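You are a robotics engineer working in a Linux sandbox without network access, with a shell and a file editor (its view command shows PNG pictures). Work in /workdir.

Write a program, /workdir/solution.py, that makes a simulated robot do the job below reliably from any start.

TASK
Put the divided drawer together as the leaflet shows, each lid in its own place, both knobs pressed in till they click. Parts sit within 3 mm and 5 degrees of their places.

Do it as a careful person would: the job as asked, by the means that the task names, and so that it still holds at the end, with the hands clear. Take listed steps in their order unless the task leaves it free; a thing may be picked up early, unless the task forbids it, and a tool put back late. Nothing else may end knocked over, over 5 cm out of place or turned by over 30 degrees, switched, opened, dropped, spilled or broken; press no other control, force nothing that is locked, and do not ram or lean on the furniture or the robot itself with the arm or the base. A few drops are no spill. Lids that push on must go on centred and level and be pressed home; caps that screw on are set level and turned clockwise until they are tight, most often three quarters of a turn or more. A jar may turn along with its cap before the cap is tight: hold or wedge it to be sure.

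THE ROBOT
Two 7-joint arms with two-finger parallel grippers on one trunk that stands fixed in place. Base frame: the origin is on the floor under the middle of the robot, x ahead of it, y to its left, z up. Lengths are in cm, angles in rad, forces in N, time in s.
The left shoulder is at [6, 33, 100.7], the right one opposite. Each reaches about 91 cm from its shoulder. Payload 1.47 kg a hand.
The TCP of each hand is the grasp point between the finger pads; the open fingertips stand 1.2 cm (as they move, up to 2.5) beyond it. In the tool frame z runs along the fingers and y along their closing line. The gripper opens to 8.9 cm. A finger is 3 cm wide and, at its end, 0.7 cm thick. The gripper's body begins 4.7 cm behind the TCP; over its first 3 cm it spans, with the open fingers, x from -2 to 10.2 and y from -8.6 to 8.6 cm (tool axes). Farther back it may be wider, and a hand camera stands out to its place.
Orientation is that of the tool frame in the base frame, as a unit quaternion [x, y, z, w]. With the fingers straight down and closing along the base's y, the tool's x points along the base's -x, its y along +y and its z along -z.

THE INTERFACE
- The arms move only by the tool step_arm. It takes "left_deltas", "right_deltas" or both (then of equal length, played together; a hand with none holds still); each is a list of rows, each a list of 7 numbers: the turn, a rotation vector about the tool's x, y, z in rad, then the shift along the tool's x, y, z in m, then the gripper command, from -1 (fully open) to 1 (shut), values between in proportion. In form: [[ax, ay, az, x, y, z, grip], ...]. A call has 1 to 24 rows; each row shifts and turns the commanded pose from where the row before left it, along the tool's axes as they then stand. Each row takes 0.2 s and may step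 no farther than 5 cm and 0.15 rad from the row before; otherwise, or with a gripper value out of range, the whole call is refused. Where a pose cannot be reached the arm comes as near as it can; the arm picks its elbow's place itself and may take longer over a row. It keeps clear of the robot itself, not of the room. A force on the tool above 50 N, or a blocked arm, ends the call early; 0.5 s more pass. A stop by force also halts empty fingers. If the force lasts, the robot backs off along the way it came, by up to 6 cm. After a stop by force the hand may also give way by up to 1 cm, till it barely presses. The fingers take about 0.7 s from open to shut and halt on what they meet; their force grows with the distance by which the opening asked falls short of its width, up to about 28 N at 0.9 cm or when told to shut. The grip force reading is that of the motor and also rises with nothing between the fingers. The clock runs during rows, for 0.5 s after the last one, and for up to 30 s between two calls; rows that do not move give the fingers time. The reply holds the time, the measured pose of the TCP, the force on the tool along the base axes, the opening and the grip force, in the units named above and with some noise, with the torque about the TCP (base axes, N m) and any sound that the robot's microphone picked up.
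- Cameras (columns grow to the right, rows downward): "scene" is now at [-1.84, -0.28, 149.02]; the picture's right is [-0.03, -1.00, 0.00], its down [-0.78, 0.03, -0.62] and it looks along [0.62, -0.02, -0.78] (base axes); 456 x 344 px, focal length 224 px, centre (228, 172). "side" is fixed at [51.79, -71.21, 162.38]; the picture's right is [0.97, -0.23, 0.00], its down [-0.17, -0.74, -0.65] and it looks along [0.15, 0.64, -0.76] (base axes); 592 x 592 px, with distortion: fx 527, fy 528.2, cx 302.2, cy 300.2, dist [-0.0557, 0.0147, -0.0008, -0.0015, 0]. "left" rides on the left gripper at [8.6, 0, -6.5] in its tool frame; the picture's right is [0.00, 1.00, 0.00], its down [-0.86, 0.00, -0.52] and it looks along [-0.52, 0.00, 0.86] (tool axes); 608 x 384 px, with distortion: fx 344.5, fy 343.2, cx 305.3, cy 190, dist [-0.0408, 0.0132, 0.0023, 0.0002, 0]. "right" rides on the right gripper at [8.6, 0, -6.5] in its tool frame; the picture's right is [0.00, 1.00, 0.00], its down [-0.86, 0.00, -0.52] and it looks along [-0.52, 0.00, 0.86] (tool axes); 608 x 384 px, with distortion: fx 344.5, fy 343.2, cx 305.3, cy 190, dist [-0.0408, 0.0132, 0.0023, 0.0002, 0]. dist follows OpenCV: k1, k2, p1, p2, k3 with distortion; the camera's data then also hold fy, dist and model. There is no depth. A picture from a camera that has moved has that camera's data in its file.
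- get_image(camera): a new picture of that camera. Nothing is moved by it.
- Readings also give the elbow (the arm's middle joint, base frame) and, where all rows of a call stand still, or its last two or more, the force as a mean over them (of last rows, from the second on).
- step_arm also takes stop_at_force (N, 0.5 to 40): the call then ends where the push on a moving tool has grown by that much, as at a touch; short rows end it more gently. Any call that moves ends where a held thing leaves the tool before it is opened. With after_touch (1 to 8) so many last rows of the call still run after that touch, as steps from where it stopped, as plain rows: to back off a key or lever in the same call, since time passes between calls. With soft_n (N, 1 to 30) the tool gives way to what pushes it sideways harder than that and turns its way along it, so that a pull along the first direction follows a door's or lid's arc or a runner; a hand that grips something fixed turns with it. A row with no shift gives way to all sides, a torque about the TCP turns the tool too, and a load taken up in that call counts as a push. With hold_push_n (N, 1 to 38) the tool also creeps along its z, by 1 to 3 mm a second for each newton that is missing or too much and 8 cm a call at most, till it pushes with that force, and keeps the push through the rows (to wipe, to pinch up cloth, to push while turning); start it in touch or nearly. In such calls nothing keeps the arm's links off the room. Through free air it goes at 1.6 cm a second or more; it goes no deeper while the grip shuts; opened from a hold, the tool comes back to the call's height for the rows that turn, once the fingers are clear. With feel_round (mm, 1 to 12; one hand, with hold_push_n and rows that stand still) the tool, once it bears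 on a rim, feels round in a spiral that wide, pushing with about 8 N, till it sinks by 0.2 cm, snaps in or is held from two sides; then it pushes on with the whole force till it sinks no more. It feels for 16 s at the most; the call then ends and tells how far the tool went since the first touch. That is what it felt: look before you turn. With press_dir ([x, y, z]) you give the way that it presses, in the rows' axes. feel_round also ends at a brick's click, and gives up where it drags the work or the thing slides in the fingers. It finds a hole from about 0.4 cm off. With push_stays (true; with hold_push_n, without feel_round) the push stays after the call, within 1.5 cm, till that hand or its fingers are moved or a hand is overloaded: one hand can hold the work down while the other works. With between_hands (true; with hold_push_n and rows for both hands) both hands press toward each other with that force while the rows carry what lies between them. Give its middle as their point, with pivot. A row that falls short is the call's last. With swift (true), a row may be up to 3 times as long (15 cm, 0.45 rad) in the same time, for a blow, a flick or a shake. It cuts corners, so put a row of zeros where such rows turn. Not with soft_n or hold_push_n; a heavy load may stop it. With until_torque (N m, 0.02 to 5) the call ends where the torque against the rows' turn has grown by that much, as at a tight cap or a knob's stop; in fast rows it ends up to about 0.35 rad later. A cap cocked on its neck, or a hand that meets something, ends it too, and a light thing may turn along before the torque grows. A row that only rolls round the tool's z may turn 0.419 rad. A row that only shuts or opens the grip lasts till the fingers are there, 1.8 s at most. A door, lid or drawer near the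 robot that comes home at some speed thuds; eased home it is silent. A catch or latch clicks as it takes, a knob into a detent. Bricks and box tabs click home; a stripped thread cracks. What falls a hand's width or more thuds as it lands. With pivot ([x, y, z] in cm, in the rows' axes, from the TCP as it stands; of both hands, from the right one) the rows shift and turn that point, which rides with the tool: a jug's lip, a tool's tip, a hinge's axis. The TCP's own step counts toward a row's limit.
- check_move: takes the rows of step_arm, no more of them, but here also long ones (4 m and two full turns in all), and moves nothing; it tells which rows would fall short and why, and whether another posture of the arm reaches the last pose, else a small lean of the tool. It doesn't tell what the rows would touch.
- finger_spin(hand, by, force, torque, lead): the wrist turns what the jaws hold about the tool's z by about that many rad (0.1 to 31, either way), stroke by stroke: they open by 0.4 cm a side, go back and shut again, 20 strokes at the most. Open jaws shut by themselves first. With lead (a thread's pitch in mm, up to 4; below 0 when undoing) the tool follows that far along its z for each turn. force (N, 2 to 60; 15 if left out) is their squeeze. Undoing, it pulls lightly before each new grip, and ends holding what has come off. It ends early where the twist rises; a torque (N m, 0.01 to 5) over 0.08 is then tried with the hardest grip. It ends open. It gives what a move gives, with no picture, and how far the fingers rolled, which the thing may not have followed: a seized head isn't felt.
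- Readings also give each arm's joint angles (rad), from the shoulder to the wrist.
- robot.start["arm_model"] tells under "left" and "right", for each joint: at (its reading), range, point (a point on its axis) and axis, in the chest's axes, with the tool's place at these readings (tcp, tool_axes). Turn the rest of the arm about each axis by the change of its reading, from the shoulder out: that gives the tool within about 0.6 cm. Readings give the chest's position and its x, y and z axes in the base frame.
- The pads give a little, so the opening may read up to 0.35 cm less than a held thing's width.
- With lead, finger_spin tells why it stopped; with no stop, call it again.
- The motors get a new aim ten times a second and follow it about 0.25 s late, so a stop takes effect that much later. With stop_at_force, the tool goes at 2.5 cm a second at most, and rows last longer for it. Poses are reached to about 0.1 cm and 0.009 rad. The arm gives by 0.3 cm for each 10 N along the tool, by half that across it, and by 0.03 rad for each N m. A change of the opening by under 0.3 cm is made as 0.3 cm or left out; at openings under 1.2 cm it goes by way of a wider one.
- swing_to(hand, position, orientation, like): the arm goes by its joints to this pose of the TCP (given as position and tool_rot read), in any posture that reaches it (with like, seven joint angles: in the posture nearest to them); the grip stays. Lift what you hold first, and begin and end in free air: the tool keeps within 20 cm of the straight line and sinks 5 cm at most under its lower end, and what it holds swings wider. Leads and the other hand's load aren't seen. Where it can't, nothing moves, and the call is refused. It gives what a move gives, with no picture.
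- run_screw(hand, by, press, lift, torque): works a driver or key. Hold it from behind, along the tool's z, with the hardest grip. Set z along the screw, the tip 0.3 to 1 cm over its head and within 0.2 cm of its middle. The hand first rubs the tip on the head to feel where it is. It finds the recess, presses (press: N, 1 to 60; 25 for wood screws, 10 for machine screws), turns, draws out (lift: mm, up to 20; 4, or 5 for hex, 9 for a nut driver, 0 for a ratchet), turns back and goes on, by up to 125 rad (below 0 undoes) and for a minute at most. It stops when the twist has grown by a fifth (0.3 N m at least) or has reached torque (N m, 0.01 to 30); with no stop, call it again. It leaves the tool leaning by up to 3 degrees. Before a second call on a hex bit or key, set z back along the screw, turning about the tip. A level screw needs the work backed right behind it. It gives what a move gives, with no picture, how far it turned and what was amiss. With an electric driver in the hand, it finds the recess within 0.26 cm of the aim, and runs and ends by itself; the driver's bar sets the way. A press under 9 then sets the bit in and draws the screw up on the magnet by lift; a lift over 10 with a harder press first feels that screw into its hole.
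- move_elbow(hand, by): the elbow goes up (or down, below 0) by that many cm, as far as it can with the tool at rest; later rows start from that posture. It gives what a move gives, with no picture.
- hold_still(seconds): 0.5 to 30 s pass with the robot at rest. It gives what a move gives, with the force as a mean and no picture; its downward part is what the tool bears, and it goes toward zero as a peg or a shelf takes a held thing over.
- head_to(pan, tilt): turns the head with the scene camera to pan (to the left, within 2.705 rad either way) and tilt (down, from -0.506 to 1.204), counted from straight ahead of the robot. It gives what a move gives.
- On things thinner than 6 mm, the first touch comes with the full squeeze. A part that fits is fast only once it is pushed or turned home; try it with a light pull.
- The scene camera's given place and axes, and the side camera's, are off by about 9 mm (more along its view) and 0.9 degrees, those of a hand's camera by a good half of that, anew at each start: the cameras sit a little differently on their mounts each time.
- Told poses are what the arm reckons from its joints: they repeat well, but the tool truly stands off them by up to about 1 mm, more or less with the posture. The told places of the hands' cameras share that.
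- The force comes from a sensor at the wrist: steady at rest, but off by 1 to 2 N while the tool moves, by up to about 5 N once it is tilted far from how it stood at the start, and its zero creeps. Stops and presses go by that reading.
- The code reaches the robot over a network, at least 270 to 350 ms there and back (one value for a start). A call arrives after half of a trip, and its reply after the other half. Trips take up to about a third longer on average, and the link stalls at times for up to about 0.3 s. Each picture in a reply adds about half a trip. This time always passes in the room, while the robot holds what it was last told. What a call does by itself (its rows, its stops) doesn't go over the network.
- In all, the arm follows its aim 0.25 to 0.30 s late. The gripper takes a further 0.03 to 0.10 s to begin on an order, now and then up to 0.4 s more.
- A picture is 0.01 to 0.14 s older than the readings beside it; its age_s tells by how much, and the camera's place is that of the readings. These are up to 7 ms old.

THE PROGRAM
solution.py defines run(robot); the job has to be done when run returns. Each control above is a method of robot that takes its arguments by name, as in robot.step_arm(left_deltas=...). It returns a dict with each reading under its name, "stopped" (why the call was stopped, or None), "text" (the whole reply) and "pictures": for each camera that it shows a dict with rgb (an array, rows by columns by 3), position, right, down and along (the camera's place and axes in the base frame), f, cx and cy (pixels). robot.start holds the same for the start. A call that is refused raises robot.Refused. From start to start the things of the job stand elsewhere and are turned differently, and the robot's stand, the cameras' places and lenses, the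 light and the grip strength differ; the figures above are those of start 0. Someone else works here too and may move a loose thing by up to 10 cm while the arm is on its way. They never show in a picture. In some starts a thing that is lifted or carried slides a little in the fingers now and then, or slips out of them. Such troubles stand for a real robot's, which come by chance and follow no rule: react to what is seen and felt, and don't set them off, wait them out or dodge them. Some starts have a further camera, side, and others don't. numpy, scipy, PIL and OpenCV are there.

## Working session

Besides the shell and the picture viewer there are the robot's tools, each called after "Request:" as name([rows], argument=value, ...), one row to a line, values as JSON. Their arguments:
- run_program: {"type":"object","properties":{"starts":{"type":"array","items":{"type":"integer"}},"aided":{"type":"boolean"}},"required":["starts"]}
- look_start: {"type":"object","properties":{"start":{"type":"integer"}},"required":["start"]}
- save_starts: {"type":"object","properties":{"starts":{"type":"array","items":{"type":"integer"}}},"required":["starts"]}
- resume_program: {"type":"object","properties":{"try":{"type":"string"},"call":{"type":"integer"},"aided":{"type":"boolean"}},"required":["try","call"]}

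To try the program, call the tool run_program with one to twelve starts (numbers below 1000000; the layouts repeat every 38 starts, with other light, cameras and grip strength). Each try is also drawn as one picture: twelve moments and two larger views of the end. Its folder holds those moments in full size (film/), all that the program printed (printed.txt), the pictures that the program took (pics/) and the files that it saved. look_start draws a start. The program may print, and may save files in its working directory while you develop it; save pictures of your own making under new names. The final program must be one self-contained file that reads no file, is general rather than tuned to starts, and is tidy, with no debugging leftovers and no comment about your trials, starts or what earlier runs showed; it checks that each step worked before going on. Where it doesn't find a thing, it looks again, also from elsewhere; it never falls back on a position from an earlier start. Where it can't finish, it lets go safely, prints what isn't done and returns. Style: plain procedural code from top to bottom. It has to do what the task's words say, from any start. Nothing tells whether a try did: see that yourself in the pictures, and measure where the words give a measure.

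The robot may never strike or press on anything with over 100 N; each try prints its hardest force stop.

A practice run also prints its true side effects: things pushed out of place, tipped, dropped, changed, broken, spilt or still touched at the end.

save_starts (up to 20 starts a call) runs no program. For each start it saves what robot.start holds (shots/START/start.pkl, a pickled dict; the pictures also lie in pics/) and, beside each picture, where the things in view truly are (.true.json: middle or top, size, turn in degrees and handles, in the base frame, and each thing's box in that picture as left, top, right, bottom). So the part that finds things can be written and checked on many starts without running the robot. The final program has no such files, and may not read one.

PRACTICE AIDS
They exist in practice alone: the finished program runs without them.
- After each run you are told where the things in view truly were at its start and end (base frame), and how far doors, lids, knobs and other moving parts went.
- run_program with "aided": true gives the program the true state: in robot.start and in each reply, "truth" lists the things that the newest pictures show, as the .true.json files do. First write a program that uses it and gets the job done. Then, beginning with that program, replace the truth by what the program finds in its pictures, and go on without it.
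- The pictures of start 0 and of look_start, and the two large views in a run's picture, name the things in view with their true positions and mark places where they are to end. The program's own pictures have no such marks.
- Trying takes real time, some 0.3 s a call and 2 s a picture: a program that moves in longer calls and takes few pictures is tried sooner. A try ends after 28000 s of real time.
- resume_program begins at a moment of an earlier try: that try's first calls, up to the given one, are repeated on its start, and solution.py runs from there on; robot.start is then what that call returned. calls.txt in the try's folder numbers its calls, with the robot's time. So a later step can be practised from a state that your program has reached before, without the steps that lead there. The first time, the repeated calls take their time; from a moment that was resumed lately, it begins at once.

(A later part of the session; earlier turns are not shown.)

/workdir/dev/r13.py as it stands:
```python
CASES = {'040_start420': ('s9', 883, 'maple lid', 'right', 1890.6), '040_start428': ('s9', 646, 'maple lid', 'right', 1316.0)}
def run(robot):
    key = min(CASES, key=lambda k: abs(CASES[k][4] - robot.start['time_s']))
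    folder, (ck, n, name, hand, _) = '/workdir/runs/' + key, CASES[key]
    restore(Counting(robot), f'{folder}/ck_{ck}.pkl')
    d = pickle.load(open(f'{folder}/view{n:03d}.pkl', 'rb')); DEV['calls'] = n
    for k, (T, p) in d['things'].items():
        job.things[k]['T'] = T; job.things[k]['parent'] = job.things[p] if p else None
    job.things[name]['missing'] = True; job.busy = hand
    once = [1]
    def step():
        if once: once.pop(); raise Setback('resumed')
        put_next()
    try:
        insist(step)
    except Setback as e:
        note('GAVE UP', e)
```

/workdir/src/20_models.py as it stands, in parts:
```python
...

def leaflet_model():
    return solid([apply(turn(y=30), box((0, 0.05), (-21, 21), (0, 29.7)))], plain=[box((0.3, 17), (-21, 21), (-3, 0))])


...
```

```bash
cd /workdir; cat src/*.py > /tmp/now.py; diff runs/040_start420/solution.py /tmp/now.py | head -250
```

```text
249c249,250
< def lid_model():
---
> def lid_model(underside=False):
>     """The plug's edges count only in the model of the underside, since they lie in shadow while the lid is upright."""
250a252
>     plate, peg = box(square, square, (LID_PLUG, LID_TOP)), round_piece((PEG / 2, PEG / 2), (LID_TOP, PEG_TOP))
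252,278c254
<     return solid([box(square, square, (LID_PLUG, LID_TOP))],
<                  plain=[plug, round_piece((PEG / 2, PEG / 2), (LID_TOP, PEG_TOP))])
< 
< 
< def rack_model(slots, half):
<     """slots: (y, thickness) of the boards, which stand on the plate between blocks."""
<     low, high = min(slots)[0] - 2.15, max(slots)[0] + 2.15
<     marks = [low] + sorted(y + s * (t / 2 + 0.05) for y, t in slots for s in (-1, 1)) + [high]
<     blocks = [box((s * (half - 1.8), s * half), ys, (0.4, 2.0)) for s in (-1, 1) for ys in zip(marks[::2], marks[1::2])]
<     return solid([box((-half, half), (low, high), (0, 0.4))] + blocks)
< 
< 
< def knob_model():
<     """Turned about x, which points along the peg from the middle of the head. It is seen by its silhouette."""
<     pairs = list(zip(KNOB_PROFILE, KNOB_PROFILE[1:]))
<     model = solid([], plain=[apply(turn(y=90), round_piece((a[1], b[1]), (a[0], b[0]))) for a, b in pairs])
<     ring = np.radians(np.arange(0, 360, 5))
<     ring = np.c_[np.ones(len(ring)), np.cos(ring), np.sin(ring)]
<     rings = [(a + share * (b - a), (b - a) / np.linalg.norm(b - a)) for a, b in pairs for share in (0.15, 0.5, 0.85)]
<     model["points"] = np.vstack([ring * [x, r, r] for (x, r), _ in rings])
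<     model["normals"] = np.vstack([ring * [-dr, dx, dx] for _, (dx, dr) in rings])
<     model["edges"] = np.arange(len(model["points"])) // (3 * len(ring))
<     return model
< 
< 
< def holder_model():
<     return solid([box((0, 1.85), (-4.52, 4.52), (0, 4.65)), box((1.85, 3.52), (-4.52, 4.52), (0, 0.9))])
---
>     return solid([plate, plug], plain=[peg]) if underside else solid([plate], plain=[plug, peg])
612a589
> PARKING = np.array([32, 43, 106])
668c645
<     """How much farther the arm could stretch at this pose of the tool, with its elbow still a little bent."""
---
>     """How much farther the arm could go at this pose of the tool, with its elbow bent and the other arm parked."""
671c648,649
<     return min(64.3 - span, span - 14, (150 - abs(roll(hand, T))) / 3)
---
>     apart = np.hypot(T[0, 3] - PARKING[0], T[1, 3] + np.sign(SHOULDERS[hand][1]) * PARKING[1])
>     return min(64.3 - span, span - 14, (150 - abs(roll(hand, T))) / 3, apart - 19)
822c800
<     return shift(32, 1.3 * SHOULDERS[hand][1], 106) @ pointing()
---
>     return shift(*(PARKING * [1, np.sign(SHOULDERS[hand][1]), 1])) @ pointing()
914c892
<               "holder": holder_model(), "leaflet": leaflet_model()}
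---
>               "holder": holder_model(), "leaflet": leaflet_model(), "underside": lid_model(True)}
1147c1125,1127
<     return PEG if "lid" in thing["name"] else KNOB
---
>     if "lid" in thing["name"]:
>         return PEG if grasp[2, 2] < -0.6 else 2 * LID_HALF
>     return KNOB
1593,1594c1573,1574
<     count = 100000
<     guesses = random.normal([*last[:2, 3], 0, heading(last), 0, 0], [radius, radius, 3.5, 4 * radius, 12, 0], (count, 6))
---
>     count, spin = 100000, 4 * radius if half[0] > 2 * half[1] else 90
>     guesses = random.normal([*last[:2, 3], 0, heading(last), 0, 0], [radius, radius, 3.5, spin, 12, 0], (count, 6))
1619a1600
>     model = thing["model"] if is_board(thing) else job.models["underside"]
1621,1622c1602,1603
<         copy = body(thing["name"], thing["model"], block @ flip @ shift(*-middle))
<         if copy["T"][:3, 0] @ ahead > 0 and copy["T"][2, 2] > -0.6:
---
>         copy = body(thing["name"], model, block @ flip @ shift(*-middle))
>         if copy["T"][:3, 0] @ ahead > 0 and (copy["T"][2, 2] > -0.6 or not is_board(thing)):
1693a1675,1681
> def edge_grasps():
>     """Ways to grip a lid by two edges; those that let the hand turn it nearest to upright cost least."""
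>     return [(6 + max(0, abs(tilt) - (110 if tilt > 0 else 80)) / 6 - depth,
>              pinch(2 * LID_HALF, [0, 0, (LID_PLUG + LID_TOP) / 2], yaw, tilt) @ shift(z=depth))
>             for yaw in range(0, 360, 90) for tilt in range(-170, 171, 10) if abs(tilt) > 65 for depth in (0.8, 0, -0.8)]
> 
> 
1697c1685
<         return grasps_of(thing)
---
>         return grasps_of(thing) + edge_grasps()
1800a1789,1801
> def tipped_spots(hand):
>     """Poses in which a lid that is held by its edges stands on the lower one, leaning so as to fall onto its plug."""
>     lid = held_by(hand)
>     grasp = inverse(lid["T"])
>     down = grasp[:3, 2] * [1, 1, 0] / np.linalg.norm(grasp[:2, 2])
>     edge = shift(*(LID_HALF * down))
>     for lean, (spot, *_) in itertools.product((52, 62, 72, 105), free_spots(lid)):
>         tipped = edge @ turn(*(lean * np.cross([0, 0, 1], down))) @ inverse(edge) @ shift(z=-LID_PLUG)
>         if (tipped @ grasp)[2, 2] < -0.48:
>             poses = [spot @ turn(z=yaw) @ tipped for yaw in range(0, 360, 30)]
>             yield from sorted(poses, key=lambda T: abs(roll(hand, T @ grasp)))[:5]
> 
> 
1807,1808c1808,1810
<     for goals in (thing.get("goals"), ()):
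<         for spot in itertools.chain.from_iterable(free_spots(thing)):
---
>     tipped = "lid" in thing["name"] and width_of(thing, grasp) > PEG
>     for goals in [()] if tipped else [thing.get("goals"), ()]:
>         for spot in tipped_spots(hand) if tipped else itertools.chain.from_iterable(free_spots(thing)):
1826a1829,1834
> def find_lid(lid, everywhere):
>     """One picture shows where a lid lies; it takes several to tell which way up."""
>     spotted = find_again(lid, "lid", everywhere)
>     return find_fallen(lid, 2 if spotted else 8 if everywhere else 4) or spotted
> 
> 
1831c1839
<         return find_again(thing, "lid", False) or find_fallen(thing, 4) or find_again(thing, "lid")
---
>         return find_lid(thing, False) or find_lid(thing, True)
2436,2517d2443
< # ---- development hooks (not part of the final program)
< import pickle, time, os
< np.set_printoptions(precision=3, suppress=True, linewidth=200)
< def tw(T):
<     t = to_twist(T); return np.r_[t[:3], np.degrees(t[3:])]
< DEV = dict(calls=0, t0=time.process_time())
< def note(*a):
<     print(f"[{DEV['calls']}]", *[round(float(x), 3) if isinstance(x, (float, np.floating)) else np.array(x) if isinstance(x, list) else x for x in a], file=DEV.get('out') or open('log.txt', 'a'))
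< class Counting:
<     def __init__(s, r): s._r = r; s.start = r.start; s.Refused = r.Refused
<     def __getattr__(s, n):
<         f = getattr(s._r, n)
<         def g(**k):
<             DEV['calls'] += 1
<             r = f(**k)
<             if r.get('stopped'): note('STOP', n, r['stopped'][:150])
<             t = r.get('text', '')
<             for h in HANDS:
<                 if (h + '_deltas' in k or k.get('hand') == h) and h + '_elbow' in r:
<                     print(DEV['calls'], n, h, np.round(r[h + '_position']), np.round(r[h + '_joint angles'], 2), np.round(r[h + '_elbow']), file=open('joints.txt', 'a'))
<             for l in t.split('\n'):
<                 if 'out of reach' in l or 'sound' in l.lower() or 'click' in l.lower() or 'thud' in l.lower() or 'heard' in l.lower(): note('SOUND', l[:200])
<             return r
<         return g
< def things_state():
<     return {n: (t['T'].copy(), t['parent']['name'] if isinstance(t['parent'], dict) else t['parent']) for n, t in job.things.items()}
< _look = look
< def dump_view(v):
<     pickle.dump(dict(hand=v['hand'], told=v['told'], hands=v['hands'], mount=v['mount']['T'], error=v['error']['T'], opening=v['opening'], things=things_state()), open(f"view{v['n']:03d}.pkl", 'wb'))
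< def look(hand):
<     v = _look(hand); v['n'] = DEV['calls']; v['opening'] = opening(hand)
<     dump_view(v)
<     return v
< _refine = refine
< def refine(views, *a, **k):
<     r = _refine(views, *a, **k)
<     for v in views:
<         if 'n' in v: dump_view(v)
<     return r
< def checkpoint(name):
<     d = {k: v for k, v in job.__dict__.items() if k not in ('robot', 'reading', 'models', 'grippers')}
<     pickle.dump((DEV['calls'], d), open(f'ck_{name}.pkl', 'wb')); note('CHECKPOINT', name, 'cpu', time.process_time() - DEV['t0'], 'robot time', job.reading['time_s'])
< def restore(robot, path):
<     begin(robot)
<     n, d = pickle.load(open(path, 'rb')); job.__dict__.update(d); DEV['calls'] = n
<     for t in job.things.values():
<         if 'rack' not in t['name']: t['model'] = model_for(t['name'])
< def show(*names):
<     for n, t in job.things.items():
<         if not names or n in names: note('   ', n, tw(place(t)), round(t.get('support', -1), 2))
< 
< _begin = begin
< def begin(robot):
<     _begin(robot if isinstance(robot, Counting) or not hasattr(robot, 'step_arm') else Counting(robot))
< # practice of drops: the fingers are opened in mid-carry
< DROPS = {}
< _begin8 = begin
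< def begin(robot):
<     _begin8(robot)
<     rnd = np.random.default_rng(int(abs(sum(robot.start['left_position'] + robot.start['right_position'])) * 100))
<     names = ['left side', 'right side', 'back', 'front', 'long divider 1', 'long divider 2'] + [f'short divider {k}' for k in (1, 2, 3, 4)] + list(LID_COLOURS)
<     DROPS.update({n: int(rnd.integers(6, 22)) for n in names if rnd.random() < DROP_SHARE})
<     note('DROPS', str(DROPS))
< DROP_SHARE = 0.22
< _play = play
< def play(hand, poses, rest=0, **options):
<     thing, poses = held_by(hand), list(poses)
<     if thing and thing['name'] in DROPS and poses:
<         k = DROPS[thing['name']]
<         if k >= len(poses):
<             DROPS[thing['name']] -= len(poses)
<         else:
<             del DROPS[thing['name']]
<             ps = [tool(hand)] + poses[:k + 2]
<             tws = [to_twist(inverse(a) @ b) for a, b in zip(ps, ps[1:])]
<             wide = float(1 - 2 * (opening(hand) + 0.7) / OPEN)
<             rows = [[*map(float, t[3:]), *map(float, t[:3] / 100), 1.0 if i < k else wide] for i, t in enumerate(tws)][-24:]
<             job.reading = job.robot.step_arm(**{hand + "_deltas": (rows + [[0.0] * 6 + [wide]] * 2)[-24:]})
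<             note('DROPPED', thing['name'], tw(place(thing)))
<             _play(hand, [], rest=3)
<             return 'the held thing left the tool'
<     return _play(hand, poses, rest, **options)
```

```bash
cd /workdir; python3 - <<'E'
old=open('/tmp/src_037/20_models.py').read()
part=old[old.index('def rack_model'):old.index('def leaflet_model')]
s=open('src/20_models.py').read()
s=s.replace('def leaflet_model',part+'def leaflet_model')
open('src/20_models.py','w').write(s)
E
diff /tmp/src_037/20_models.py src/20_models.py; dev/build.sh dev/r13.py; cat dev/t9.py; timeout 500 python3 dev/t9.py 2>&1 | tail -40
```

```text
104c104,105
< def lid_model():
---
> def lid_model(underside=False):
>     """The plug's edges count only in the model of the underside, since they lie in shadow while the lid is upright."""
105a107
>     plate, peg = box(square, square, (LID_PLUG, LID_TOP)), round_piece((PEG / 2, PEG / 2), (LID_TOP, PEG_TOP))
107,108c109
<     return solid([box(square, square, (LID_PLUG, LID_TOP))],
<                  plain=[plug, round_piece((PEG / 2, PEG / 2), (LID_TOP, PEG_TOP))])
---
>     return solid([plate, plug], plain=[peg]) if underside else solid([plate], plain=[plug, peg])
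UNDEFINED k in top
smoke ok
# offline: does every step have a plan in every layout?
exec(open('/workdir/dev/t7.py').read().split("if __name__")[0])
for s in map(int,sys.argv[1:]) if sys.argv[1:] else range(38):
    setup(s); site=drawer_site(); out=[]; t0=time.time()
    for name, y in zip(KNOBS, (2.6, -2.6)): add(name, shift(-1.94, y, 2.74) @ turn(y=-6), job.things["holder"])
    take=lambda *a:None; travel=lambda *a,**k:None; touch=lambda *a,**k:True; set_down=lambda *a:None; find_again=lambda *a:None; park=lambda *a:None
    def note(*a):
        if a[0]=='aside':
            t=job.things[a[1]]; t['T']=from_twist(np.r_[a[3][:3],np.radians(a[3][3:])]); t['parent']=None
            if 'lid' not in a[1] or 'home' in job.things['bottom']: out.append(f"ASIDE{a[1][:3]}:{a[2][0]}({a[3][0]-site[0,3]+38.5:.0f},{a[3][1]-site[1,3]+10.8:.0f},{a[3][5]:.0f})c{a[4]:.1f}")
        if a[0]=='PUT': out.append(f"{a[1][:1]}{a[1].split()[-1][:1]}:{a[2][0]}{a[3]:.0f}")
    for lid in lids():
        if gap(lid["model"], lid["T"], [work_area()]) < 0.3: set_aside(lid)
    B=job.things['bottom']; B['T']=site; B['home']=np.eye(4)
    def do(names,homes,hosts):
        try:
            t=fetch([job.things[n] for n in names if not is_placed(job.things[n])],homes,hosts); t['astray']=False; t['T'],t['parent']=t['home'],B
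        except Setback as e: out.append('FAIL '+str(e))
    while open_steps() and not any("FAIL" in o for o in out): do(*open_steps()[0])
    B['T']=shift(x=5.5)@B['T']@turn(z=2); face = MIDDLE - INNER_DEPTH / 2 - FRONT_WALL
    for _ in KNOBS: do(KNOBS, [shift(face - KNOB_COLLAR, y, HOLE_HEIGHT) for y in (PITCH, -PITCH)], ["front"])
    print(s,f'{time.time()-t0:.0f}s',' '.join(out),flush=True)
0 3s ls:l0 rs:r1 bb:l1 ff:l1 l1:l1 l2:l1 s1:r4 s2:r3 s3:r1 s4:r0 ml:r2 wl:r4 cl:r8 lk:r1 rk:r1
1 3s ls:l0 rs:r0 bb:l1 ff:l0 l1:l1 l2:l1 s1:r0 s2:r0 s3:r0 s4:r0 ml:r0 wl:r0 cl:r0 lk:r1 rk:r1
2 3s ls:l0 rs:r0 bb:l1 ff:l0 l1:l1 l2:l1 s1:r1 s2:r0 s3:r0 s4:r0 ml:r0 wl:r0 cl:r0 lk:r1 rk:r1
3 4s ls:l0 rs:r1 bb:l1 ff:l1 l1:l1 l2:l1 s1:l4 s2:r5 s3:r3 s4:r0 ml:r3 wl:r5 cl:l0 lk:l1 rk:l1
4 3s ls:l0 rs:r0 bb:l1 ff:l1 l1:l1 l2:l1 s1:r3 s2:r1 s3:r0 s4:r0 ml:r0 wl:r2 cl:r0 lk:r1 rk:r1
5 6s ls:l0 rs:r1 bb:l1 ff:l1 l1:l1 l2:l1 ASIDEsho:r(42,-15,90)c1.6 s1:l4 s2:r4 s3:r3 s4:r1 ml:r3 wl:l3 cl:l2 lk:l1 rk:r1
6 3s ls:l0 rs:r0 bb:l1 ff:l1 l1:l1 l2:l1 s1:r3 s2:r1 s3:r0 s4:r0 ml:r0 wl:r2 cl:r0 lk:r1 rk:r1
7 3s ls:l0 rs:r0 bb:l1 ff:l0 l1:l0 l2:l1 s1:r0 s2:r0 s3:r0 s4:r0 ml:r0 wl:r0 cl:l3 lk:r1 rk:r1
8 4s ls:l0 rs:r0 bb:l1 ff:l0 l1:l0 l2:l0 s1:r0 s2:r0 s3:r0 s4:r0 ml:r0 wl:r0 cl:r0 lk:r1 rk:r1
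9 3s ls:l0 rs:r0 bb:l1 ff:l0 l1:l0 l2:l1 s1:r0 s2:r0 s3:r0 s4:r0 ml:r0 wl:r0 cl:r0 lk:r1 rk:r1
10 3s ls:l0 rs:r0 bb:l1 ff:l0 l1:l0 l2:l1 s1:r0 s2:r0 s3:r0 s4:r0 ml:r0 wl:r0 cl:r0 lk:r1 rk:r1
11 5s ls:l0 rs:r0 bb:l1 ff:l0 l1:l0 l2:l1 s1:r0 s2:r0 s3:r0 s4:r0 ml:r0 wl:r0 cl:r0 lk:r1 rk:r1
12 3s ls:l0 rs:r0 bb:l1 ff:l0 l1:l0 l2:l0 s1:l0 s2:r0 s3:r0 s4:r0 ml:r0 wl:r0 cl:r0 lk:r1 rk:r2
13 4s ls:l0 rs:r0 bb:l1 ff:l1 l1:l1 l2:l1 s1:r3 s2:r1 s3:r0 s4:r0 ml:r0 wl:r2 cl:r0 lk:r1 rk:r1
14 3s ls:l0 rs:r0 bb:l1 ff:l0 l1:l1 l2:l1 s1:r1 s2:r0 s3:r0 s4:r0 ml:r0 wl:r0 cl:r0 lk:r1 rk:r1
15 6s ls:l0 rs:r0 bb:l1 ff:l0 l1:l0 l2:l1 s1:r0 s2:r0 s3:r0 s4:r0 ml:r0 wl:r0 cl:r0 lk:r1 rk:r1
16 9s ls:l0 rs:r2 bb:l1 ff:l1 l1:l1 l2:l1 ASIDEsho:l(37,36,90)c6.1 s1:l1 ASIDEsho:r(42,-15,90)c1.6 s2:l2 s3:r4 s4:r3 ml:r5 wl:r6 cl:l2 lk:l1 rk:l1
17 3s ls:l0 rs:l0 bb:l1 ff:l1 l1:l1 l2:l1 s1:l0 s2:r1 s3:r0 s4:r0 ml:r0 wl:l0 cl:r0 lk:l1 rk:l1
18 3s ls:l0 rs:r0 bb:l1 ff:l0 l1:l0 l2:l1 s1:r0 s2:r0 s3:r0 s4:r0 ml:r0 wl:r0 cl:r0 lk:r1 rk:r1
19 5s ls:l0 rs:r1 bb:l2 ff:l1 l1:l1 l2:l1 s1:r3 s2:r1 s3:r0 s4:r0 ml:r1 wl:r2 cl:r0 lk:r1 rk:r1
20 4s ls:l0 rs:r0 bb:l1 ff:l0 l1:l0 l2:l0 s1:l0 s2:r0 s3:r0 s4:r0 ml:r0 wl:r0 cl:r0 lk:r1 rk:r2
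21 3s ls:l0 rs:r0 bb:l1 ff:l0 l1:l1 l2:l1 s1:r1 s2:r0 s3:r0 s4:r0 ml:r0 wl:r0 cl:r0 lk:r1 rk:r1
22 7s ls:l0 rs:r0 bb:l1 ff:l1 l1:l1 l2:l1 s1:r3 s2:r1 s3:r0 s4:r0 ml:r0 wl:r2 cl:l0 lk:r1 rk:r1
23 3s ls:l0 rs:r0 bb:l1 ff:l0 l1:l0 l2:l1 s1:r0 s2:r0 s3:r0 s4:r0 ml:r0 wl:r0 cl:r0 lk:r1 rk:r1
24 4s ls:l0 rs:r0 bb:l1 ff:l0 l1:l1 l2:l1 s1:r0 s2:r0 s3:r0 s4:r0 ml:r0 wl:r0 cl:l0 lk:r1 rk:r1
25 3s ls:l0 rs:r0 bb:l1 ff:l0 l1:l0 l2:l1 s1:r0 s2:r0 s3:r0 s4:r0 ml:r0 wl:r0 cl:r0 lk:r1 rk:r1
26 3s ls:l0 rs:r0 bb:l1 ff:l1 l1:l1 l2:l1 s1:l3 s2:r3 s3:r0 s4:r0 ml:r2 wl:r3 cl:l0 lk:l1 rk:l1
27 4s ls:l0 rs:r0 bb:l1 ff:l0 l1:l0 l2:l1 s1:r0 s2:r0 s3:r0 s4:r0 ml:r0 wl:r0 cl:r0 lk:r1 rk:r1
28 3s ls:l0 rs:r0 bb:l1 ff:l0 l1:l0 l2:l1 s1:r0 s2:r0 s3:r0 s4:r0 ml:r0 wl:r0 cl:r0 lk:r1 rk:r1
29 3s ls:l0 rs:r0 bb:l1 ff:l1 l1:l1 l2:l1 s1:r3 s2:r1 s3:r0 s4:r0 ml:r2 wl:r2 cl:r0 lk:r1 rk:r1
30 5s ls:l0 rs:r0 bb:l1 ff:l0 l1:l0 l2:l0 s1:r0 s2:r0 s3:r0 s4:r0 ml:l0 wl:r0 cl:r1 lk:r1 rk:r1
31 3s ls:l0 rs:r0 bb:l1 ff:l0 l1:l1 l2:l1 s1:r1 s2:r0 s3:r0 s4:r0 ml:r0 wl:r0 cl:r0 lk:r1 rk:r1
32 3s ls:l0 rs:r1 bb:l2 ff:l1 l1:l1 l2:l1 s1:r3 s2:r1 s3:r0 s4:r0 ml:r1 wl:r2 cl:r0 lk:r1 rk:r1
33 5s ls:l0 rs:r1 bb:l1 ff:l1 l1:l1 l2:l1 s1:l4 s2:r5 s3:r3 s4:r0 ml:r3 wl:l1 cl:l0 lk:l1 rk:l1
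34 3s ls:l0 rs:r1 bb:l1 ff:l1 l1:l1 l2:l1 s1:l4 s2:r5 s3:r3 s4:r0 ml:r3 wl:r5 cl:l0 lk:l1 rk:l1
35 3s ls:l0 rs:r0 bb:l1 ff:l0 l1:l0 l2:l1 s1:r0 s2:r0 s3:r0 s4:r0 ml:r0 wl:r0 cl:r0 lk:r1 rk:r1
36 5s ls:l0 rs:r1 bb:l1 ff:l1 l1:l1 l2:l1 ASIDEsho:r(40,-15,90)c1.6 s1:l3 s2:r4 s3:r3 s4:r1 ml:r4 wl:l3 cl:r2 lk:l1 rk:r1
37 3s ls:l0 rs:r0 bb:l1 ff:l0 l1:l0 l2:l1 s1:r0 s2:r0 s3:r0 s4:r0 ml:r0 wl:r0 cl:r0 lk:r1 rk:r1
```

Request:
resume_program(try="040_start420", call=883)

```text
start 420: the program ran to its end; ended at 2150 s after 119 calls; force stops 0; side effects: none; picture: runs/041_start420/film.png
truly, at the start (base frame, cm): drawer bottom middle [63.7, 2.1, 74.5], turned 122.0 degrees; left drawer side middle [62.7, 28.5, 78.1], turned -90.0 degrees; right drawer side middle [65.7, -16.5, 78.1], turned -90.0 degrees; drawer back middle [62.0, 42.0, 77.6], turned 0.0 degrees; oak drawer front middle [62.0, 47.0, 78.1], turned 0.0 degrees; long divider middle [62.0, 37.5, 76.6], turned 0.0 degrees; long divider middle [62.0, 33.0, 76.6], turned 0.0 degrees; short divider middle [65.0, -21.0, 76.6], turned 0.0 degrees; short divider middle [65.0, -25.5, 76.6], turned 0.0 degrees; short divider middle [65.0, -30.0, 76.6], turned 0.0 degrees; short divider middle [65.0, -34.5, 76.6], turned 0.0 degrees; walnut lid middle [55.1, -42.7, 75.3], turned 47.0 degrees; maple lid middle [72.0, -45.9, 75.3], turned -22.0 degrees; cherry lid middle [47.9, -25.0, 75.3], turned -100.0 degrees; walnut knob middle [48.1, -7.9, 76.9], turned -90.0 degrees; walnut knob middle [48.1, -13.1, 76.9], turned -90.0 degrees
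truly, at the end (base frame, cm): drawer bottom middle [53.7, 10.3, 74.5], turned 91.0 degrees; left drawer side middle [53.6, 23.5, 77.5], turned -89.0 degrees; right drawer side middle [53.4, -3.0, 77.5], turned -89.0 degrees; drawer back middle [60.9, 10.4, 78.0], turned -90.0 degrees; oak drawer front middle [44.4, 10.2, 77.5], turned -90.0 degrees; long divider middle [55.4, 10.3, 77.0], turned -90.0 degrees; long divider middle [50.2, 10.3, 77.0], turned -90.0 degrees; short divider middle [52.9, 18.1, 77.0], turned -179.0 degrees; short divider middle [52.8, 12.9, 77.0], turned 1.0 degrees; short divider middle [52.8, 7.7, 77.0], turned 1.0 degrees; short divider middle [52.7, 2.5, 77.0], turned 1.0 degrees; walnut lid middle [55.1, -42.7, 75.3], turned 47.0 degrees; maple lid middle [52.9, 10.3, 79.6], turned 90.0 degrees; cherry lid middle [47.9, -25.0, 75.3], turned -100.0 degrees; walnut knob middle [48.1, -7.9, 76.9], turned -90.0 degrees; walnut knob middle [48.1, -13.1, 76.9], turned -90.0 degrees
```

Request:
resume_program(try="040_start428", call=646)

```text
start 428: the program ran to its end; ended at 1468 s after 70 calls; force stops 0; side effects: none; picture: runs/042_start428/film.png
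truly, at the start (base frame, cm): drawer bottom middle [70.2, 1.9, 74.5], turned -99.0 degrees; left drawer side middle [62.7, 23.5, 78.1], turned -90.0 degrees; right drawer side middle [65.7, -21.5, 78.1], turned -90.0 degrees; drawer back middle [62.0, 37.0, 77.6], turned 0.0 degrees; oak drawer front middle [62.0, 42.0, 78.1], turned 0.0 degrees; long divider middle [62.0, 32.5, 76.6], turned 0.0 degrees; long divider middle [62.0, 28.0, 76.6], turned 0.0 degrees; short divider middle [65.0, -26.0, 76.6], turned 0.0 degrees; short divider middle [65.0, -30.5, 76.6], turned 0.0 degrees; short divider middle [65.0, -35.0, 76.6], turned 0.0 degrees; short divider middle [65.0, -39.5, 76.6], turned 0.0 degrees; walnut lid middle [47.9, -33.2, 75.3], turned -73.0 degrees; maple lid middle [71.8, -48.8, 75.3], turned -16.0 degrees; cherry lid middle [53.9, -46.8, 75.3], turned 152.0 degrees; walnut knob middle [48.1, -12.9, 76.9], turned -90.0 degrees; walnut knob middle [48.1, -18.1, 76.9], turned -90.0 degrees
truly, at the end (base frame, cm): drawer bottom middle [54.0, 5.3, 74.5], turned -89.0 degrees; left drawer side middle [53.8, 18.5, 77.5], turned -89.0 degrees; right drawer side middle [54.2, -8.0, 77.5], turned -89.0 degrees; drawer back middle [61.4, 5.4, 78.0], turned -89.0 degrees; oak drawer front middle [44.7, 5.1, 77.5], turned -89.0 degrees; long divider middle [55.9, 5.3, 77.0], turned -89.0 degrees; long divider middle [50.7, 5.2, 77.0], turned 91.0 degrees; short divider middle [53.2, 13.0, 77.0], turned 1.0 degrees; short divider middle [53.3, 7.9, 77.0], turned 1.0 degrees; short divider middle [53.3, 2.7, 77.0], turned 1.0 degrees; short divider middle [53.4, -2.6, 77.0], turned 1.0 degrees; walnut lid middle [47.9, -33.2, 75.3], turned -73.0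 degrees; maple lid middle [53.4, 5.3, 79.6], turned 1.0 degrees; cherry lid middle [53.9, -46.8, 75.3], turned 152.0 degrees; walnut knob middle [48.1, -12.9, 76.9], turned -90.0 degrees; walnut knob middle [48.1, -18.1, 76.9], turned -90.0 degrees
```

```bash
cd /workdir; cut -c1-170 runs/041_start420/log.txt | grep -v "fallen?" | head -50; echo; cut -c1-170 runs/042_start428/log.txt | grep -v "fallen?" | head -40
```

```text
[883] SETBACK resumed
[889] spot lid 1.0 [ 78.051 -25.919  73.983   0.016   0.01   59.57 ] 0.74 57 149 149
[895] FOUND maple lid [ 77.311 -25.478  76.574  38.087 140.601 -11.625] from [ 78.051 -25.919  73.983   0.016   0.01   59.57 ]
[895] STAND UP maple lid right 5.1 [ -0.723   0.     -0.353  46.587  -0.    173.867]
[899] take maple lid right [ 0.379  0.016  0.132 -0.045 -0.298 -0.201] 0.907 0.696 75
[904] gripped 5.09 28.2 [0.15 1.06 0.19]
[905]   first 0.957 [-0.099  0.045 -0.019  0.403 -0.342  0.044]
[906] PUT DOWN maple lid right [ 51.207  35.752  76.644 -26.494 102.531  21.031]
[909] STOP step_arm stopped in row 22 (right hand): the force on the tool changed by as much as was asked; the commanded pose now lies on the row's line, as far along as 
[909]   down maple lid [ 0.184  0.16  -0.047  0.027 -0.045  0.016] [ -0.2   0.8   0.9  -9.   -3.  -12. ]
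[917] spot lid 0.9 [52.89  37.137 74.005  0.001 -0.002 16.343] 0.88 48 58 58
[924] FOUND maple lid [ 52.03   36.893  76.373  93.423 124.244  40.147] from [52.89  37.137 74.005  0.001 -0.002 16.343]
[924] STAND UP maple lid left 5.1 [  0.      1.958  -1.434  31.299 -31.299  85.994]
[928] take maple lid left [-0.015 -0.258  0.116 -2.653 -0.839 -0.37 ] 0.889 0.82 72
[933] gripped 5.06 27.9 [-0.44 -0.25 -0.3 ]
[934]   first 0.971 [-0.018  0.105  0.007  0.395 -0.776  0.12 ]
[935] PUT DOWN maple lid left [51.535 31.508 76.644 80.073 80.286 61.524]
[938] STOP step_arm stopped in row 22 (left hand): the force on the tool changed by as much as was asked; the commanded pose now lies on the row's line, as far along as t
[938]   down maple lid [-0.102 -0.273  0.159 -0.24  -0.136 -0.076] [-0.1 -0.8  0.6 11.   1.   4. ]
[943] spot lid 0.89 [53.583 31.349 74.004 -0.    -0.002 -1.928] 0.79 34 58 58
[950] FOUND maple lid [  52.761   31.342   76.378 -106.1    109.861  -32.811] from [53.583 31.349 74.004 -0.    -0.002 -1.928]
[950] STAND UP maple lid left 5.1 [ -0.     -1.958  -1.434 -31.299 -31.299 -85.994]
[954] take maple lid left [-0.019  0.289  0.135  3.537  0.16  -0.302] 0.903 0.826 72
[959] gripped 5.06 27.4 [-0.81 -0.47 -0.24]
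[960]   first 0.964 [ 0.025 -0.122 -0.019 -0.125  0.729  0.057]
[961] PUT DOWN maple lid left [ 51.535  31.498  76.644 -79.971  80.388 -61.524]
[964] STOP step_arm stopped in row 17 (left hand): the force on the tool changed by as much as was asked; the commanded pose now lies on the row's line, as far along as t
[964]   down maple lid [ 0.056 -0.718 -0.208  0.184 -0.056 -0.264] [-0.6 -0.2  1.  -2.  -8.  -2. ]
[969] spot lid 1.0 [51.08  31.495 73.988 -0.    -0.    -1.478] 1.0 45 129 129
[975] FOUND maple lid [ 51.101  31.478  73.921  -0.325  -0.077 -91.504] from [51.08  31.495 73.988 -0.    -0.    -1.478]
[977] find drawer 0.677 [-0.078 -0.165  0.073 -0.105 -0.066  0.029] 0.836
[977] PUT maple lid left 0.213 [ -0.      0.      3.844 127.279 127.279   0.   ] [ -0.55   0.     4.3   -0.    -0.   -90.  ]
[983] take maple lid left [-0.02  -0.002 -0.107  0.029  0.    -0.042] 0.795 0.578 117
[988] gripped 1.28 27.8 [-0.37 -0.01 -0.15]
[989]   first 0.797 [ 0.018 -0.06  -0.044  0.009  0.853  0.156]
[992]   in hand 0.85 0.85 -0.016
[992]   sight 0.891 [-0.029  0.066 -0.138 -0.034  0.201  0.132] held [ 0.025 -0.047 -0.027  0.822 -0.364  0.061] 0.908
[995]   in hand 0.86 0.86 -0.017
[996] STOP step_arm stopped in row 15 (left hand): the force on the tool changed by as much as was asked; the commanded pose now lies on the row's line, as far along as t
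[997]   in hand 0.81 0.81 -0.001
[997]   lid [-0.055 -0.046 -0.126  0.048  0.09  -0.135] [-0.5 -0.2  0.3  5.  -6.  -1. ]
[1002]   inspect maple lid [-0.05 -0.14  0.02] [-0.11  0.16 -0.01] 0.961 77 0.895 [53.431 10.207  0.27 ]

[646] SETBACK resumed
[652] spot lid 0.77 [ 60.751 -15.335  73.996  -0.006  -0.003  47.326] 0.54 56 86 86
[654] spot lid 0.71 [ 60.523 -15.027  74.001  -0.      0.     50.985] 0.64 56 91 91
[660] FOUND maple lid [ 60.2   -14.734  76.58  132.933  61.869  18.716] from [ 60.523 -15.027  74.001  -0.      0.     50.985]
[660] STAND UP maple lid right 5.1 [  0.      1.946  -0.223  46.724 -46.724  80.928]
[664] take maple lid right [-0.053 -0.317 -0.001 -0.74   0.874 -0.357] 0.893 0.77 56
[669] gripped 5.05 28.2 [ 1.37  1.3  -0.44]
[670]   first 0.94 [ 0.027 -0.026 -0.007  0.673 -0.9   -0.111]
[671] PUT DOWN maple lid right [49.805 27.966 75.923 48.53  47.973 80.305]
[674] STOP step_arm stopped in row 22 (right hand): the force on the tool changed by as much as was asked; the commanded pose now lies on the row's line, as far along as 
[674]   down maple lid [-0.053 -0.177 -0.067 -0.401 -0.115 -0.277] [ -1.    2.   -0.4 -19.  -19.  -25. ]
[682] spot lid 1.0 [49.044 27.974 73.989 -0.001 -0.001 -0.89 ] 1.0 45 137 137
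[689] FOUND maple lid [49.057 27.968 73.919 -0.309  0.341 -1.063] from [49.044 27.974 73.989 -0.001 -0.001 -0.89 ]
[691] find drawer 0.741 [-0.166  0.026 -0.048  0.044  0.032  0.026] 0.796
[691] PUT maple lid left 0.26 [  0.      0.      3.844 180.      0.      0.   ] [-0.55  0.    4.3   0.    0.    0.  ]
[697] take maple lid left [ 0.015  0.017 -0.09  -0.006 -0.019 -0.014] 0.786 0.571 117
[702] gripped 1.28 27.7 [0.01 0.81 0.3 ]
[703]   first 0.714 [-0.096  0.029 -0.052  0.457  0.386 -0.013]
[706]   in hand 0.68 0.68 -0.036
[706]   sight 0.894 [ 0.044  0.035  0.019 -0.107  0.115  0.097] held [-0.066  0.022 -0.013 -0.785 -0.459 -0.471] 0.761
[709]   in hand 0.89 0.89 -0.028
[710] STOP step_arm stopped in row 15 (left hand): the force on the tool changed by as much as was asked; the commanded pose now lies on the row's line, as far along as t
[711]   in hand 0.71 0.71 -0.006
[711]   lid [-0.012  0.072 -0.088  0.131 -0.134 -0.142] [ -0.2   0.8   0.8 -19.   -4.    1. ]
[716]   inspect maple lid [-0.17  0.12 -0.01] [-0.17  0.06  0.01] 0.83 88 0.885 [53.899  5.323  1.148]
```

View /workdir/runs/041_start420/film.png

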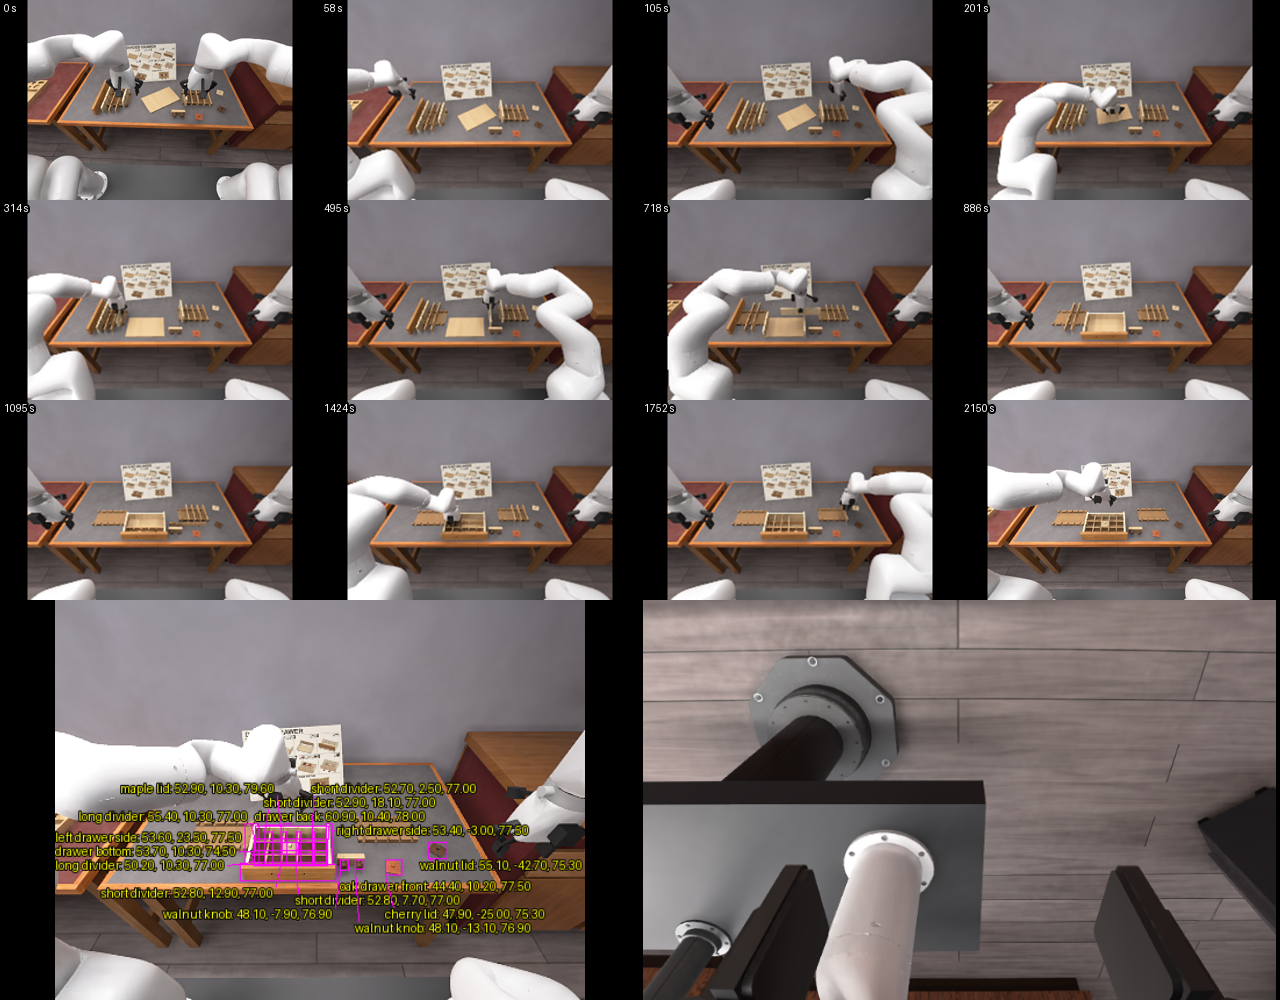

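```bash
cd /workdir; cp -r src /tmp/src_042; cat src/70_assembly.py | head -260
```

```text
# ---------------------------------------------------------------- measuring the drawer
# A part that is in the drawer rides on the bottom, and has its "home" in the bottom's frame.

SIDES, ENDS = ("left side", "right side"), ("front", "back")
CLEAR = WALL_TOP + 1.6
RIMS = dict(back=[WALL_TOP], front=[TAIL_TOP, FLOOR], long=[WALL_TOP],
            short=[WALL_TOP, FLOOR + DIVIDER_HEIGHT, FLOOR + DIVIDER_HEIGHT / 2])
TAIL_HEIGHTS = dict(back=[0.35, 0.12, -0.01, -0.14, -0.27, -0.4, -0.53], front=[0.24, 0.1, -0.03, -0.16, -0.29, -0.42])
TAIL_AIMS = dict(
    back=[(0.1, 0), (0.24, 0), (0, 0), (0.1, 0.15), (0.1, -0.15), (0.36, 0), (-0.12, 0), (0.24, 0.15), (0.24, -0.15)],
    front=[(0, -0.05), (-0.13, -0.05), (0.13, -0.05), (0, 0.1), (-0.13, 0.1), (0.13, 0.1), (-0.26, 0.1), (0.26, 0.1)])


def drawer_parts():
    return [job.things["bottom"]] + riders(job.things["bottom"])


def is_placed(thing):
    return thing["parent"] is not None and thing["parent"] is job.things.get("bottom") and not thing.get("astray")


def seat(home, host_names):
    """Where a part belongs, going by the parts that are to hold it."""
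    hosts = [job.things[name] for name in host_names]
    if len(hosts) == 1:
        return place(hosts[0]) @ inverse(hosts[0]["home"]) @ home
    spots = [[apply(inverse(host["home"]), home[:3, 3])[0], 0, host["model"]["high"][2]] for host in hosts]
    meant = np.array([apply(host["home"], spot) for host, spot in zip(hosts, spots)])
    found = np.array([apply(place(host), spot) for host, spot in zip(hosts, spots)])
    angles = [np.degrees(np.arctan2(*(pair[1] - pair[0])[1::-1])) for pair in (meant, found)]
    return shift(*found.mean(0)) @ turn(z=angles[1] - angles[0]) @ shift(*-meant.mean(0)) @ home


def drawer_play():
    bottom, *parts = drawer_parts()
    bottom["rest"] = level(bottom["T"], TABLE)
    return [(bottom, [0.5, 0.5, 0.15, 0.15, 0.15, 1.5])] + [(part, [0.12, 0.12, 0.02, 0.15, 0.05, 0.4]) for part in parts]


def drawer_support():
    parts = drawer_parts()
    return sum(part["support"] * part["seen"] for part in parts) / (sum(part["seen"] for part in parts) + 10)


def drawer_views(hand, away):
    """Looks at the drawer from one side after the other."""
    centre = apply(job.things["bottom"]["T"], [MIDDLE, 0, 4])
    for yaw, lean in ((0, -15), (50, 5), (-50, -20), (0, 15)):
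        yield from look_at(hand, centre, away, bearing(hand, centre) / 2 + yaw, lean)


def find_drawer():
    """Finds the drawer anew by the tops of its boards, in case it has been shifted."""
    bottom, *parts = drawer_parts()
    last, boards = level(bottom["T"], TABLE), [part for part in parts if is_board(part)]
    outlines = [face_outline(board["model"], board["T"], 8) for board in boards[:6]]
    outlines += [face_outline(bottom["model"])] * (len(boards) < 3)
    for view in drawer_views(nearer_hand(last[:3, 3]), 38):
        spots, yaws = around(last[:3, 3], 11, TABLE, 0.3), heading(last) + np.arange(-18, 19, 1.5)
        for _, bottom["T"] in search(view, outlines, spots, yaws, count=2):
            refine([view], drawer_parts(), drawer_play(), (6, 4, 3, 2))
            note("find drawer", _, tw(inverse(last) @ bottom["T"]), drawer_support())
            if drawer_support() > (0.55 if distance(bottom["T"], last) < 1 else 0.7):
                return
        bottom["T"] = last
    raise Setback("the drawer was not found")


def measure_drawer(views, thing, free):
    """Fits the drawer and the part that goes into it. A front that misses a tail may have shoved a side along."""
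    targets = [part for part in drawer_parts() if part is not thing] + [thing]
    refine(views, targets, free, (9, 5, 3, 2))
    for side in [job.things[name] for name in SIDES if thing["name"] == "front"]:
        copies = [body(side["name"], side["model"], side["T"] @ shift(x), side["parent"]) for x in np.arange(-1.5, 1.6, 0.25)]
        for copy in copies:
            fit(views, [copy], [copy] + others(side), [(copy, [0.2, 0.05, 0.02, 0.1, 0.05, 0.3])], (4, 2))
        best = max(copies, key=lambda copy: copy["detail"])
        if best["detail"] > side["detail"] + 0.12 and distance(best["T"], side["T"]) > 0.3:
            note("SHOVED", side["name"], tw(side["T"]), tw(best["T"]), side["detail"], best["detail"])
            side["T"] = side["rest"] = best["T"]
            refine(views, targets, free, (4, 3, 2))


def sighting_pose(hand, target, spot):
    """A pose over the drawer, turned like the target, from which the camera sees the spot past the held part."""
    aside = np.sign(target[:3, 1] @ (SHOULDERS[hand] - target[:3, 3]))
    T = lifted(hand, target, CLEAR)
    eye, ray = apply(T, CAMERA_MOUNT[:3, 3]), T[:3, :3] @ [-0.4, -0.3 * aside, 1]
    T = shift(*(spot - eye - ray * (spot - eye)[2] / ray[2])) @ T
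    T[0, 3] = max(T[0, 3], min(target[0, 3], job.things["holder"]["T"][0, 3] - 2))
    return lifted(hand, T, CLEAR)


def sight(hand, goal, spots):
    """Measures the drawer and the held part together, with the tool turned as it will be at the goal.

    Most errors of the camera and the arm then cancel.
    """
    thing, views = held_by(hand), []
    spots = sorted(apply(goal, spots), key=lambda spot: np.linalg.norm(spot - tool(hand)[:3, 3]))
    for _ in range(8):
        travel(hand, sighting_pose(hand, goal @ inverse(thing["T"]), spots[len(views)]), CLEAR, rest=3)
        views.append(look(hand))
        if follow_slide(views[-1], thing):
            views = []
        if len(views) == len(spots):
            break
    else:
        raise Setback(f"the {thing['name']} keeps sliding in the fingers")
    before = [part["T"] for part in drawer_parts() + [thing]]
    free = [(thing, play_of(thing)), (job.mounts[hand], [0.003] * 3 + [0.005, 0.005, 0.1])]
    measure_drawer(views, thing, drawer_play() + free)
    note("  sight", drawer_support(), tw(inverse(before[0]) @ drawer_parts()[0]["T"]), "held", tw(inverse(before[-1]) @ thing["T"]), thing["support"])
    if drawer_support() < (0.55 if len(drawer_parts()) > 1 else 0.38):
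        raise Setback("the drawer is not where it was")


def is_home(thing, hosts):
    """Whether each end of the thing's top was seen at its place, going by the nearest part that holds it."""
    low, high = thing["model"]["low"], thing["model"]["high"]
    allowed = [0.9 if "knob" in thing["name"] else 0.3 if thing["name"] == "back" else 0.5, 0.45, 0.3]
    offsets = []
    for end in np.array([[low[0], 0, high[2]], [high[0], 0, high[2]]]):
        host = min(hosts, key=lambda name: np.linalg.norm(job.things[name]["home"][:3, 3] - apply(thing["home"], end)))
        offsets.append(apply(inverse(seat(thing["home"], [host])) @ place(thing), end) - end)
    note("  inspect", thing["name"], np.round(offsets[0], 2), np.round(offsets[1], 2), thing["support"], thing["seen"], drawer_support(), tw(job.things["bottom"]["T"])[[0, 1, 5]])
    return thing["support"] > 0.55 and (np.abs(offsets) < allowed).all()


def inspect(hand, thing, hosts):
    """Checks on a part that was just put in; if it is not at home, it counts as astray."""
    views = []
    spread = [0.1, 0.1, 0.4, 0.3, 1, 0.5] if is_board(thing) else [0.3, 0.3, 0.02, 0.3, 0.3, 2]
    for view in itertools.islice(drawer_views(hand, 30), 3):
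        views.append(view)
        thing["T"] = thing["rest"] = inverse(place(thing["parent"])) @ seat(thing["home"], hosts)
        measure_drawer(views, thing, [entry for entry in drawer_play() if entry[0] is not thing] + [(thing, spread)])
        if is_home(thing, hosts):
            thing["rest"] = thing["home"]
            return
    del thing["rest"]
    thing["astray"], thing["missing"] = True, thing["support"] < 0.55
    raise Setback(f"the {thing['name']} does not sit in its place")


# ---------------------------------------------------------------- closing the joints

def load(hand):
    """The force and the torque (N cm) on the tool, along the base's axes."""
    return np.r_[force(hand), 100 * np.array(job.reading[hand + "_wrist_torque"])]


def hover(hand, goal):
    """Brings the held part to the goal in free air, and makes sure that it has not slid on the way."""
    thing = held_by(hand)
    if is_board(thing):
        travel(hand, lifted(hand, goal @ inverse(thing["T"]), CLEAR), CLEAR)
        follow_slide(look(hand), thing)
    for _ in range(3):
        travel(hand, goal @ inverse(thing["T"]), CLEAR, rest=3)
        if not follow_slide(look(hand), thing):
            return
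    raise Setback(f"the {thing['name']} keeps sliding in the fingers")


def slide_on(hand, goal):
    """Stands a side on the table next to the bottom and slides its groove over the bottom's tongue."""
    thing = held_by(hand)
    inward = -np.sign(thing["home"][1, 3]) * goal[:3, 1] * [1, 1, 0]
    goal = goal @ shift(x=-0.12)
    hover(hand, shift(*(-0.9 * inward + [0, 0, 1.0])) @ goal)
    target = goal @ inverse(thing["T"])
    if not touch(hand, [0, 0, -1.9], 7) or tool(hand)[2, 3] - target[2, 3] > 0.8:
        raise Setback(f"the {thing['name']} does not stand on the table")
    note("  on table", tw(inverse(target) @ tool(hand)), load(hand))
    nudge(hand, 1.2 * inward, 0.93 * inward, pace=0.12)
    note("  slid", tw(inverse(target) @ tool(hand)), load(hand))


def sweep(hand, goal, push, tries):
    """Rubs a board that rests on a rim to and fro, across and then along, so that it drops in.

    If it bears on one end only, that end is swung about the other one.
    """
    start, half, width = tool(hand), held_by(hand)["model"]["high"][0], 0.24 + 0.07 * tries
    bears = apply(inverse(goal), start[:3, 3])[0] - push[3:] @ goal[:3, 1] / max(push[2], 1.0)
    note("    bears", bears)
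    if abs(bears) > 0.45 * half:
        pivot = goal @ shift(x=-np.sign(bears) * half)
        across = [pivot @ turn(z=np.degrees(side * width / (2 * half))) @ inverse(pivot) @ start for side in (1, -1)]
    else:
        across = [shift(*(side * width * goal[:3, 1])) @ start for side in (1, -1)]
    along = [shift(*(side * width * goal[:3, 0])) @ start for side in (1, -1)]
    if tries % 3 == 2:
        way = [start, across[0], along[0], across[1], along[1], across[0], start]
    else:
        way = [start, across[0], start, across[1], start, along[0], start, along[1], start]
    play(hand, [between(a, b, share) for a, b in zip(way, way[1:]) for share in (0.5, 1)], rest=3)


def end_toward(thing, side):
    return np.sign(apply(inverse(thing["home"]), side["home"][:3, 3])[0])


def start_tail(hand, goal, side, free):
    """Starts the dovetail that joins the held board to one side.

    The loose side would follow any rubbing along the board, so a tail that catches is lifted and aimed anew.
    """
    thing = held_by(hand)
    name, end = thing["name"], end_toward(thing, side)
    shoulder = np.array([end * INNER_WIDTH / 2, 0, 0])
    mouth = apply(seat(thing["home"], [side["name"]]), shoulder + [0, 0, RIMS[name][0] - thing["home"][2, 3]])
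    along, across = -end * goal[:3, 0], goal[:3, 1]

    def caught():
        push = load(hand) - free
        note("  tail", side["name"], apply(inverse(goal), apply(place(thing), shoulder)) - apply(inverse(goal), mouth), push)
        return -end * push[3:] @ across > 13

    for inward, aside in TAIL_AIMS[name]:
        for height in TAIL_HEIGHTS[name]:
            aim = mouth + inward * along + aside * across + [0, 0, height]
            nudge(hand, aim - apply(place(thing), shoulder), rest=3)
            if height < 0.2 and caught():
                if name == "front":
                    break
                nudge(hand, 0.22 * across, -0.22 * across, [0, 0, 0], pace=0.11, rest=3)
                if caught():
                    break
        else:
            return
        nudge(hand, [0, 0, 0.3], rest=0)
    raise Setback(f"the {name} does not join the {side['name']}")


def start_tails(hand, goal):
    """Slants the back or the front, so that its dovetails enter one after the other. Returns the load in free air.

    The front then draws the sides along, till it stands square and just clear of the bottom's edge.
    """
    thing = held_by(hand)
    sides = sorted((job.things[name] for name in SIDES), key=lambda side: -abs(apply(side["T"], [thing["home"][0, 3], 0, 0])[1]))
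    if thing["name"] == "back":
        hover(hand, goal @ shift(z=WALL_TOP - FLOOR + 1.3) @ turn(y=2.2 * end_toward(thing, sides[0])))
        free = load(hand)
    else:
        slanted = goal @ shift(0, -0.25, TAIL_TOP + 0.52) @ turn(y=1.2 * end_toward(thing, sides[0]))
        hover(hand, shift(z=1.3) @ slanted)
        free = load(hand)
        go(hand, slanted @ inverse(thing["T"]), pace=0.2, rest=3, stop_at_force=6)
    for side in sides:
        start_tail(hand, goal, side, free)
    if thing["name"] == "front":
        square = level(seat(thing["home"], ["bottom"]), goal[2, 3])
        goal = square @ shift(y=min(-0.1, apply(inverse(square), goal[:3, 3])[1]))
        for part in riders(job.things["bottom"]):
            part["T"] = part["rest"] = part["home"]
    here = inverse(goal) @ place(thing)
    move(hand, goal @ shift(here[0, 3] / 2, 0, here[2, 3]) @ inverse(thing["T"]), pace=0.1, rest=3)
```

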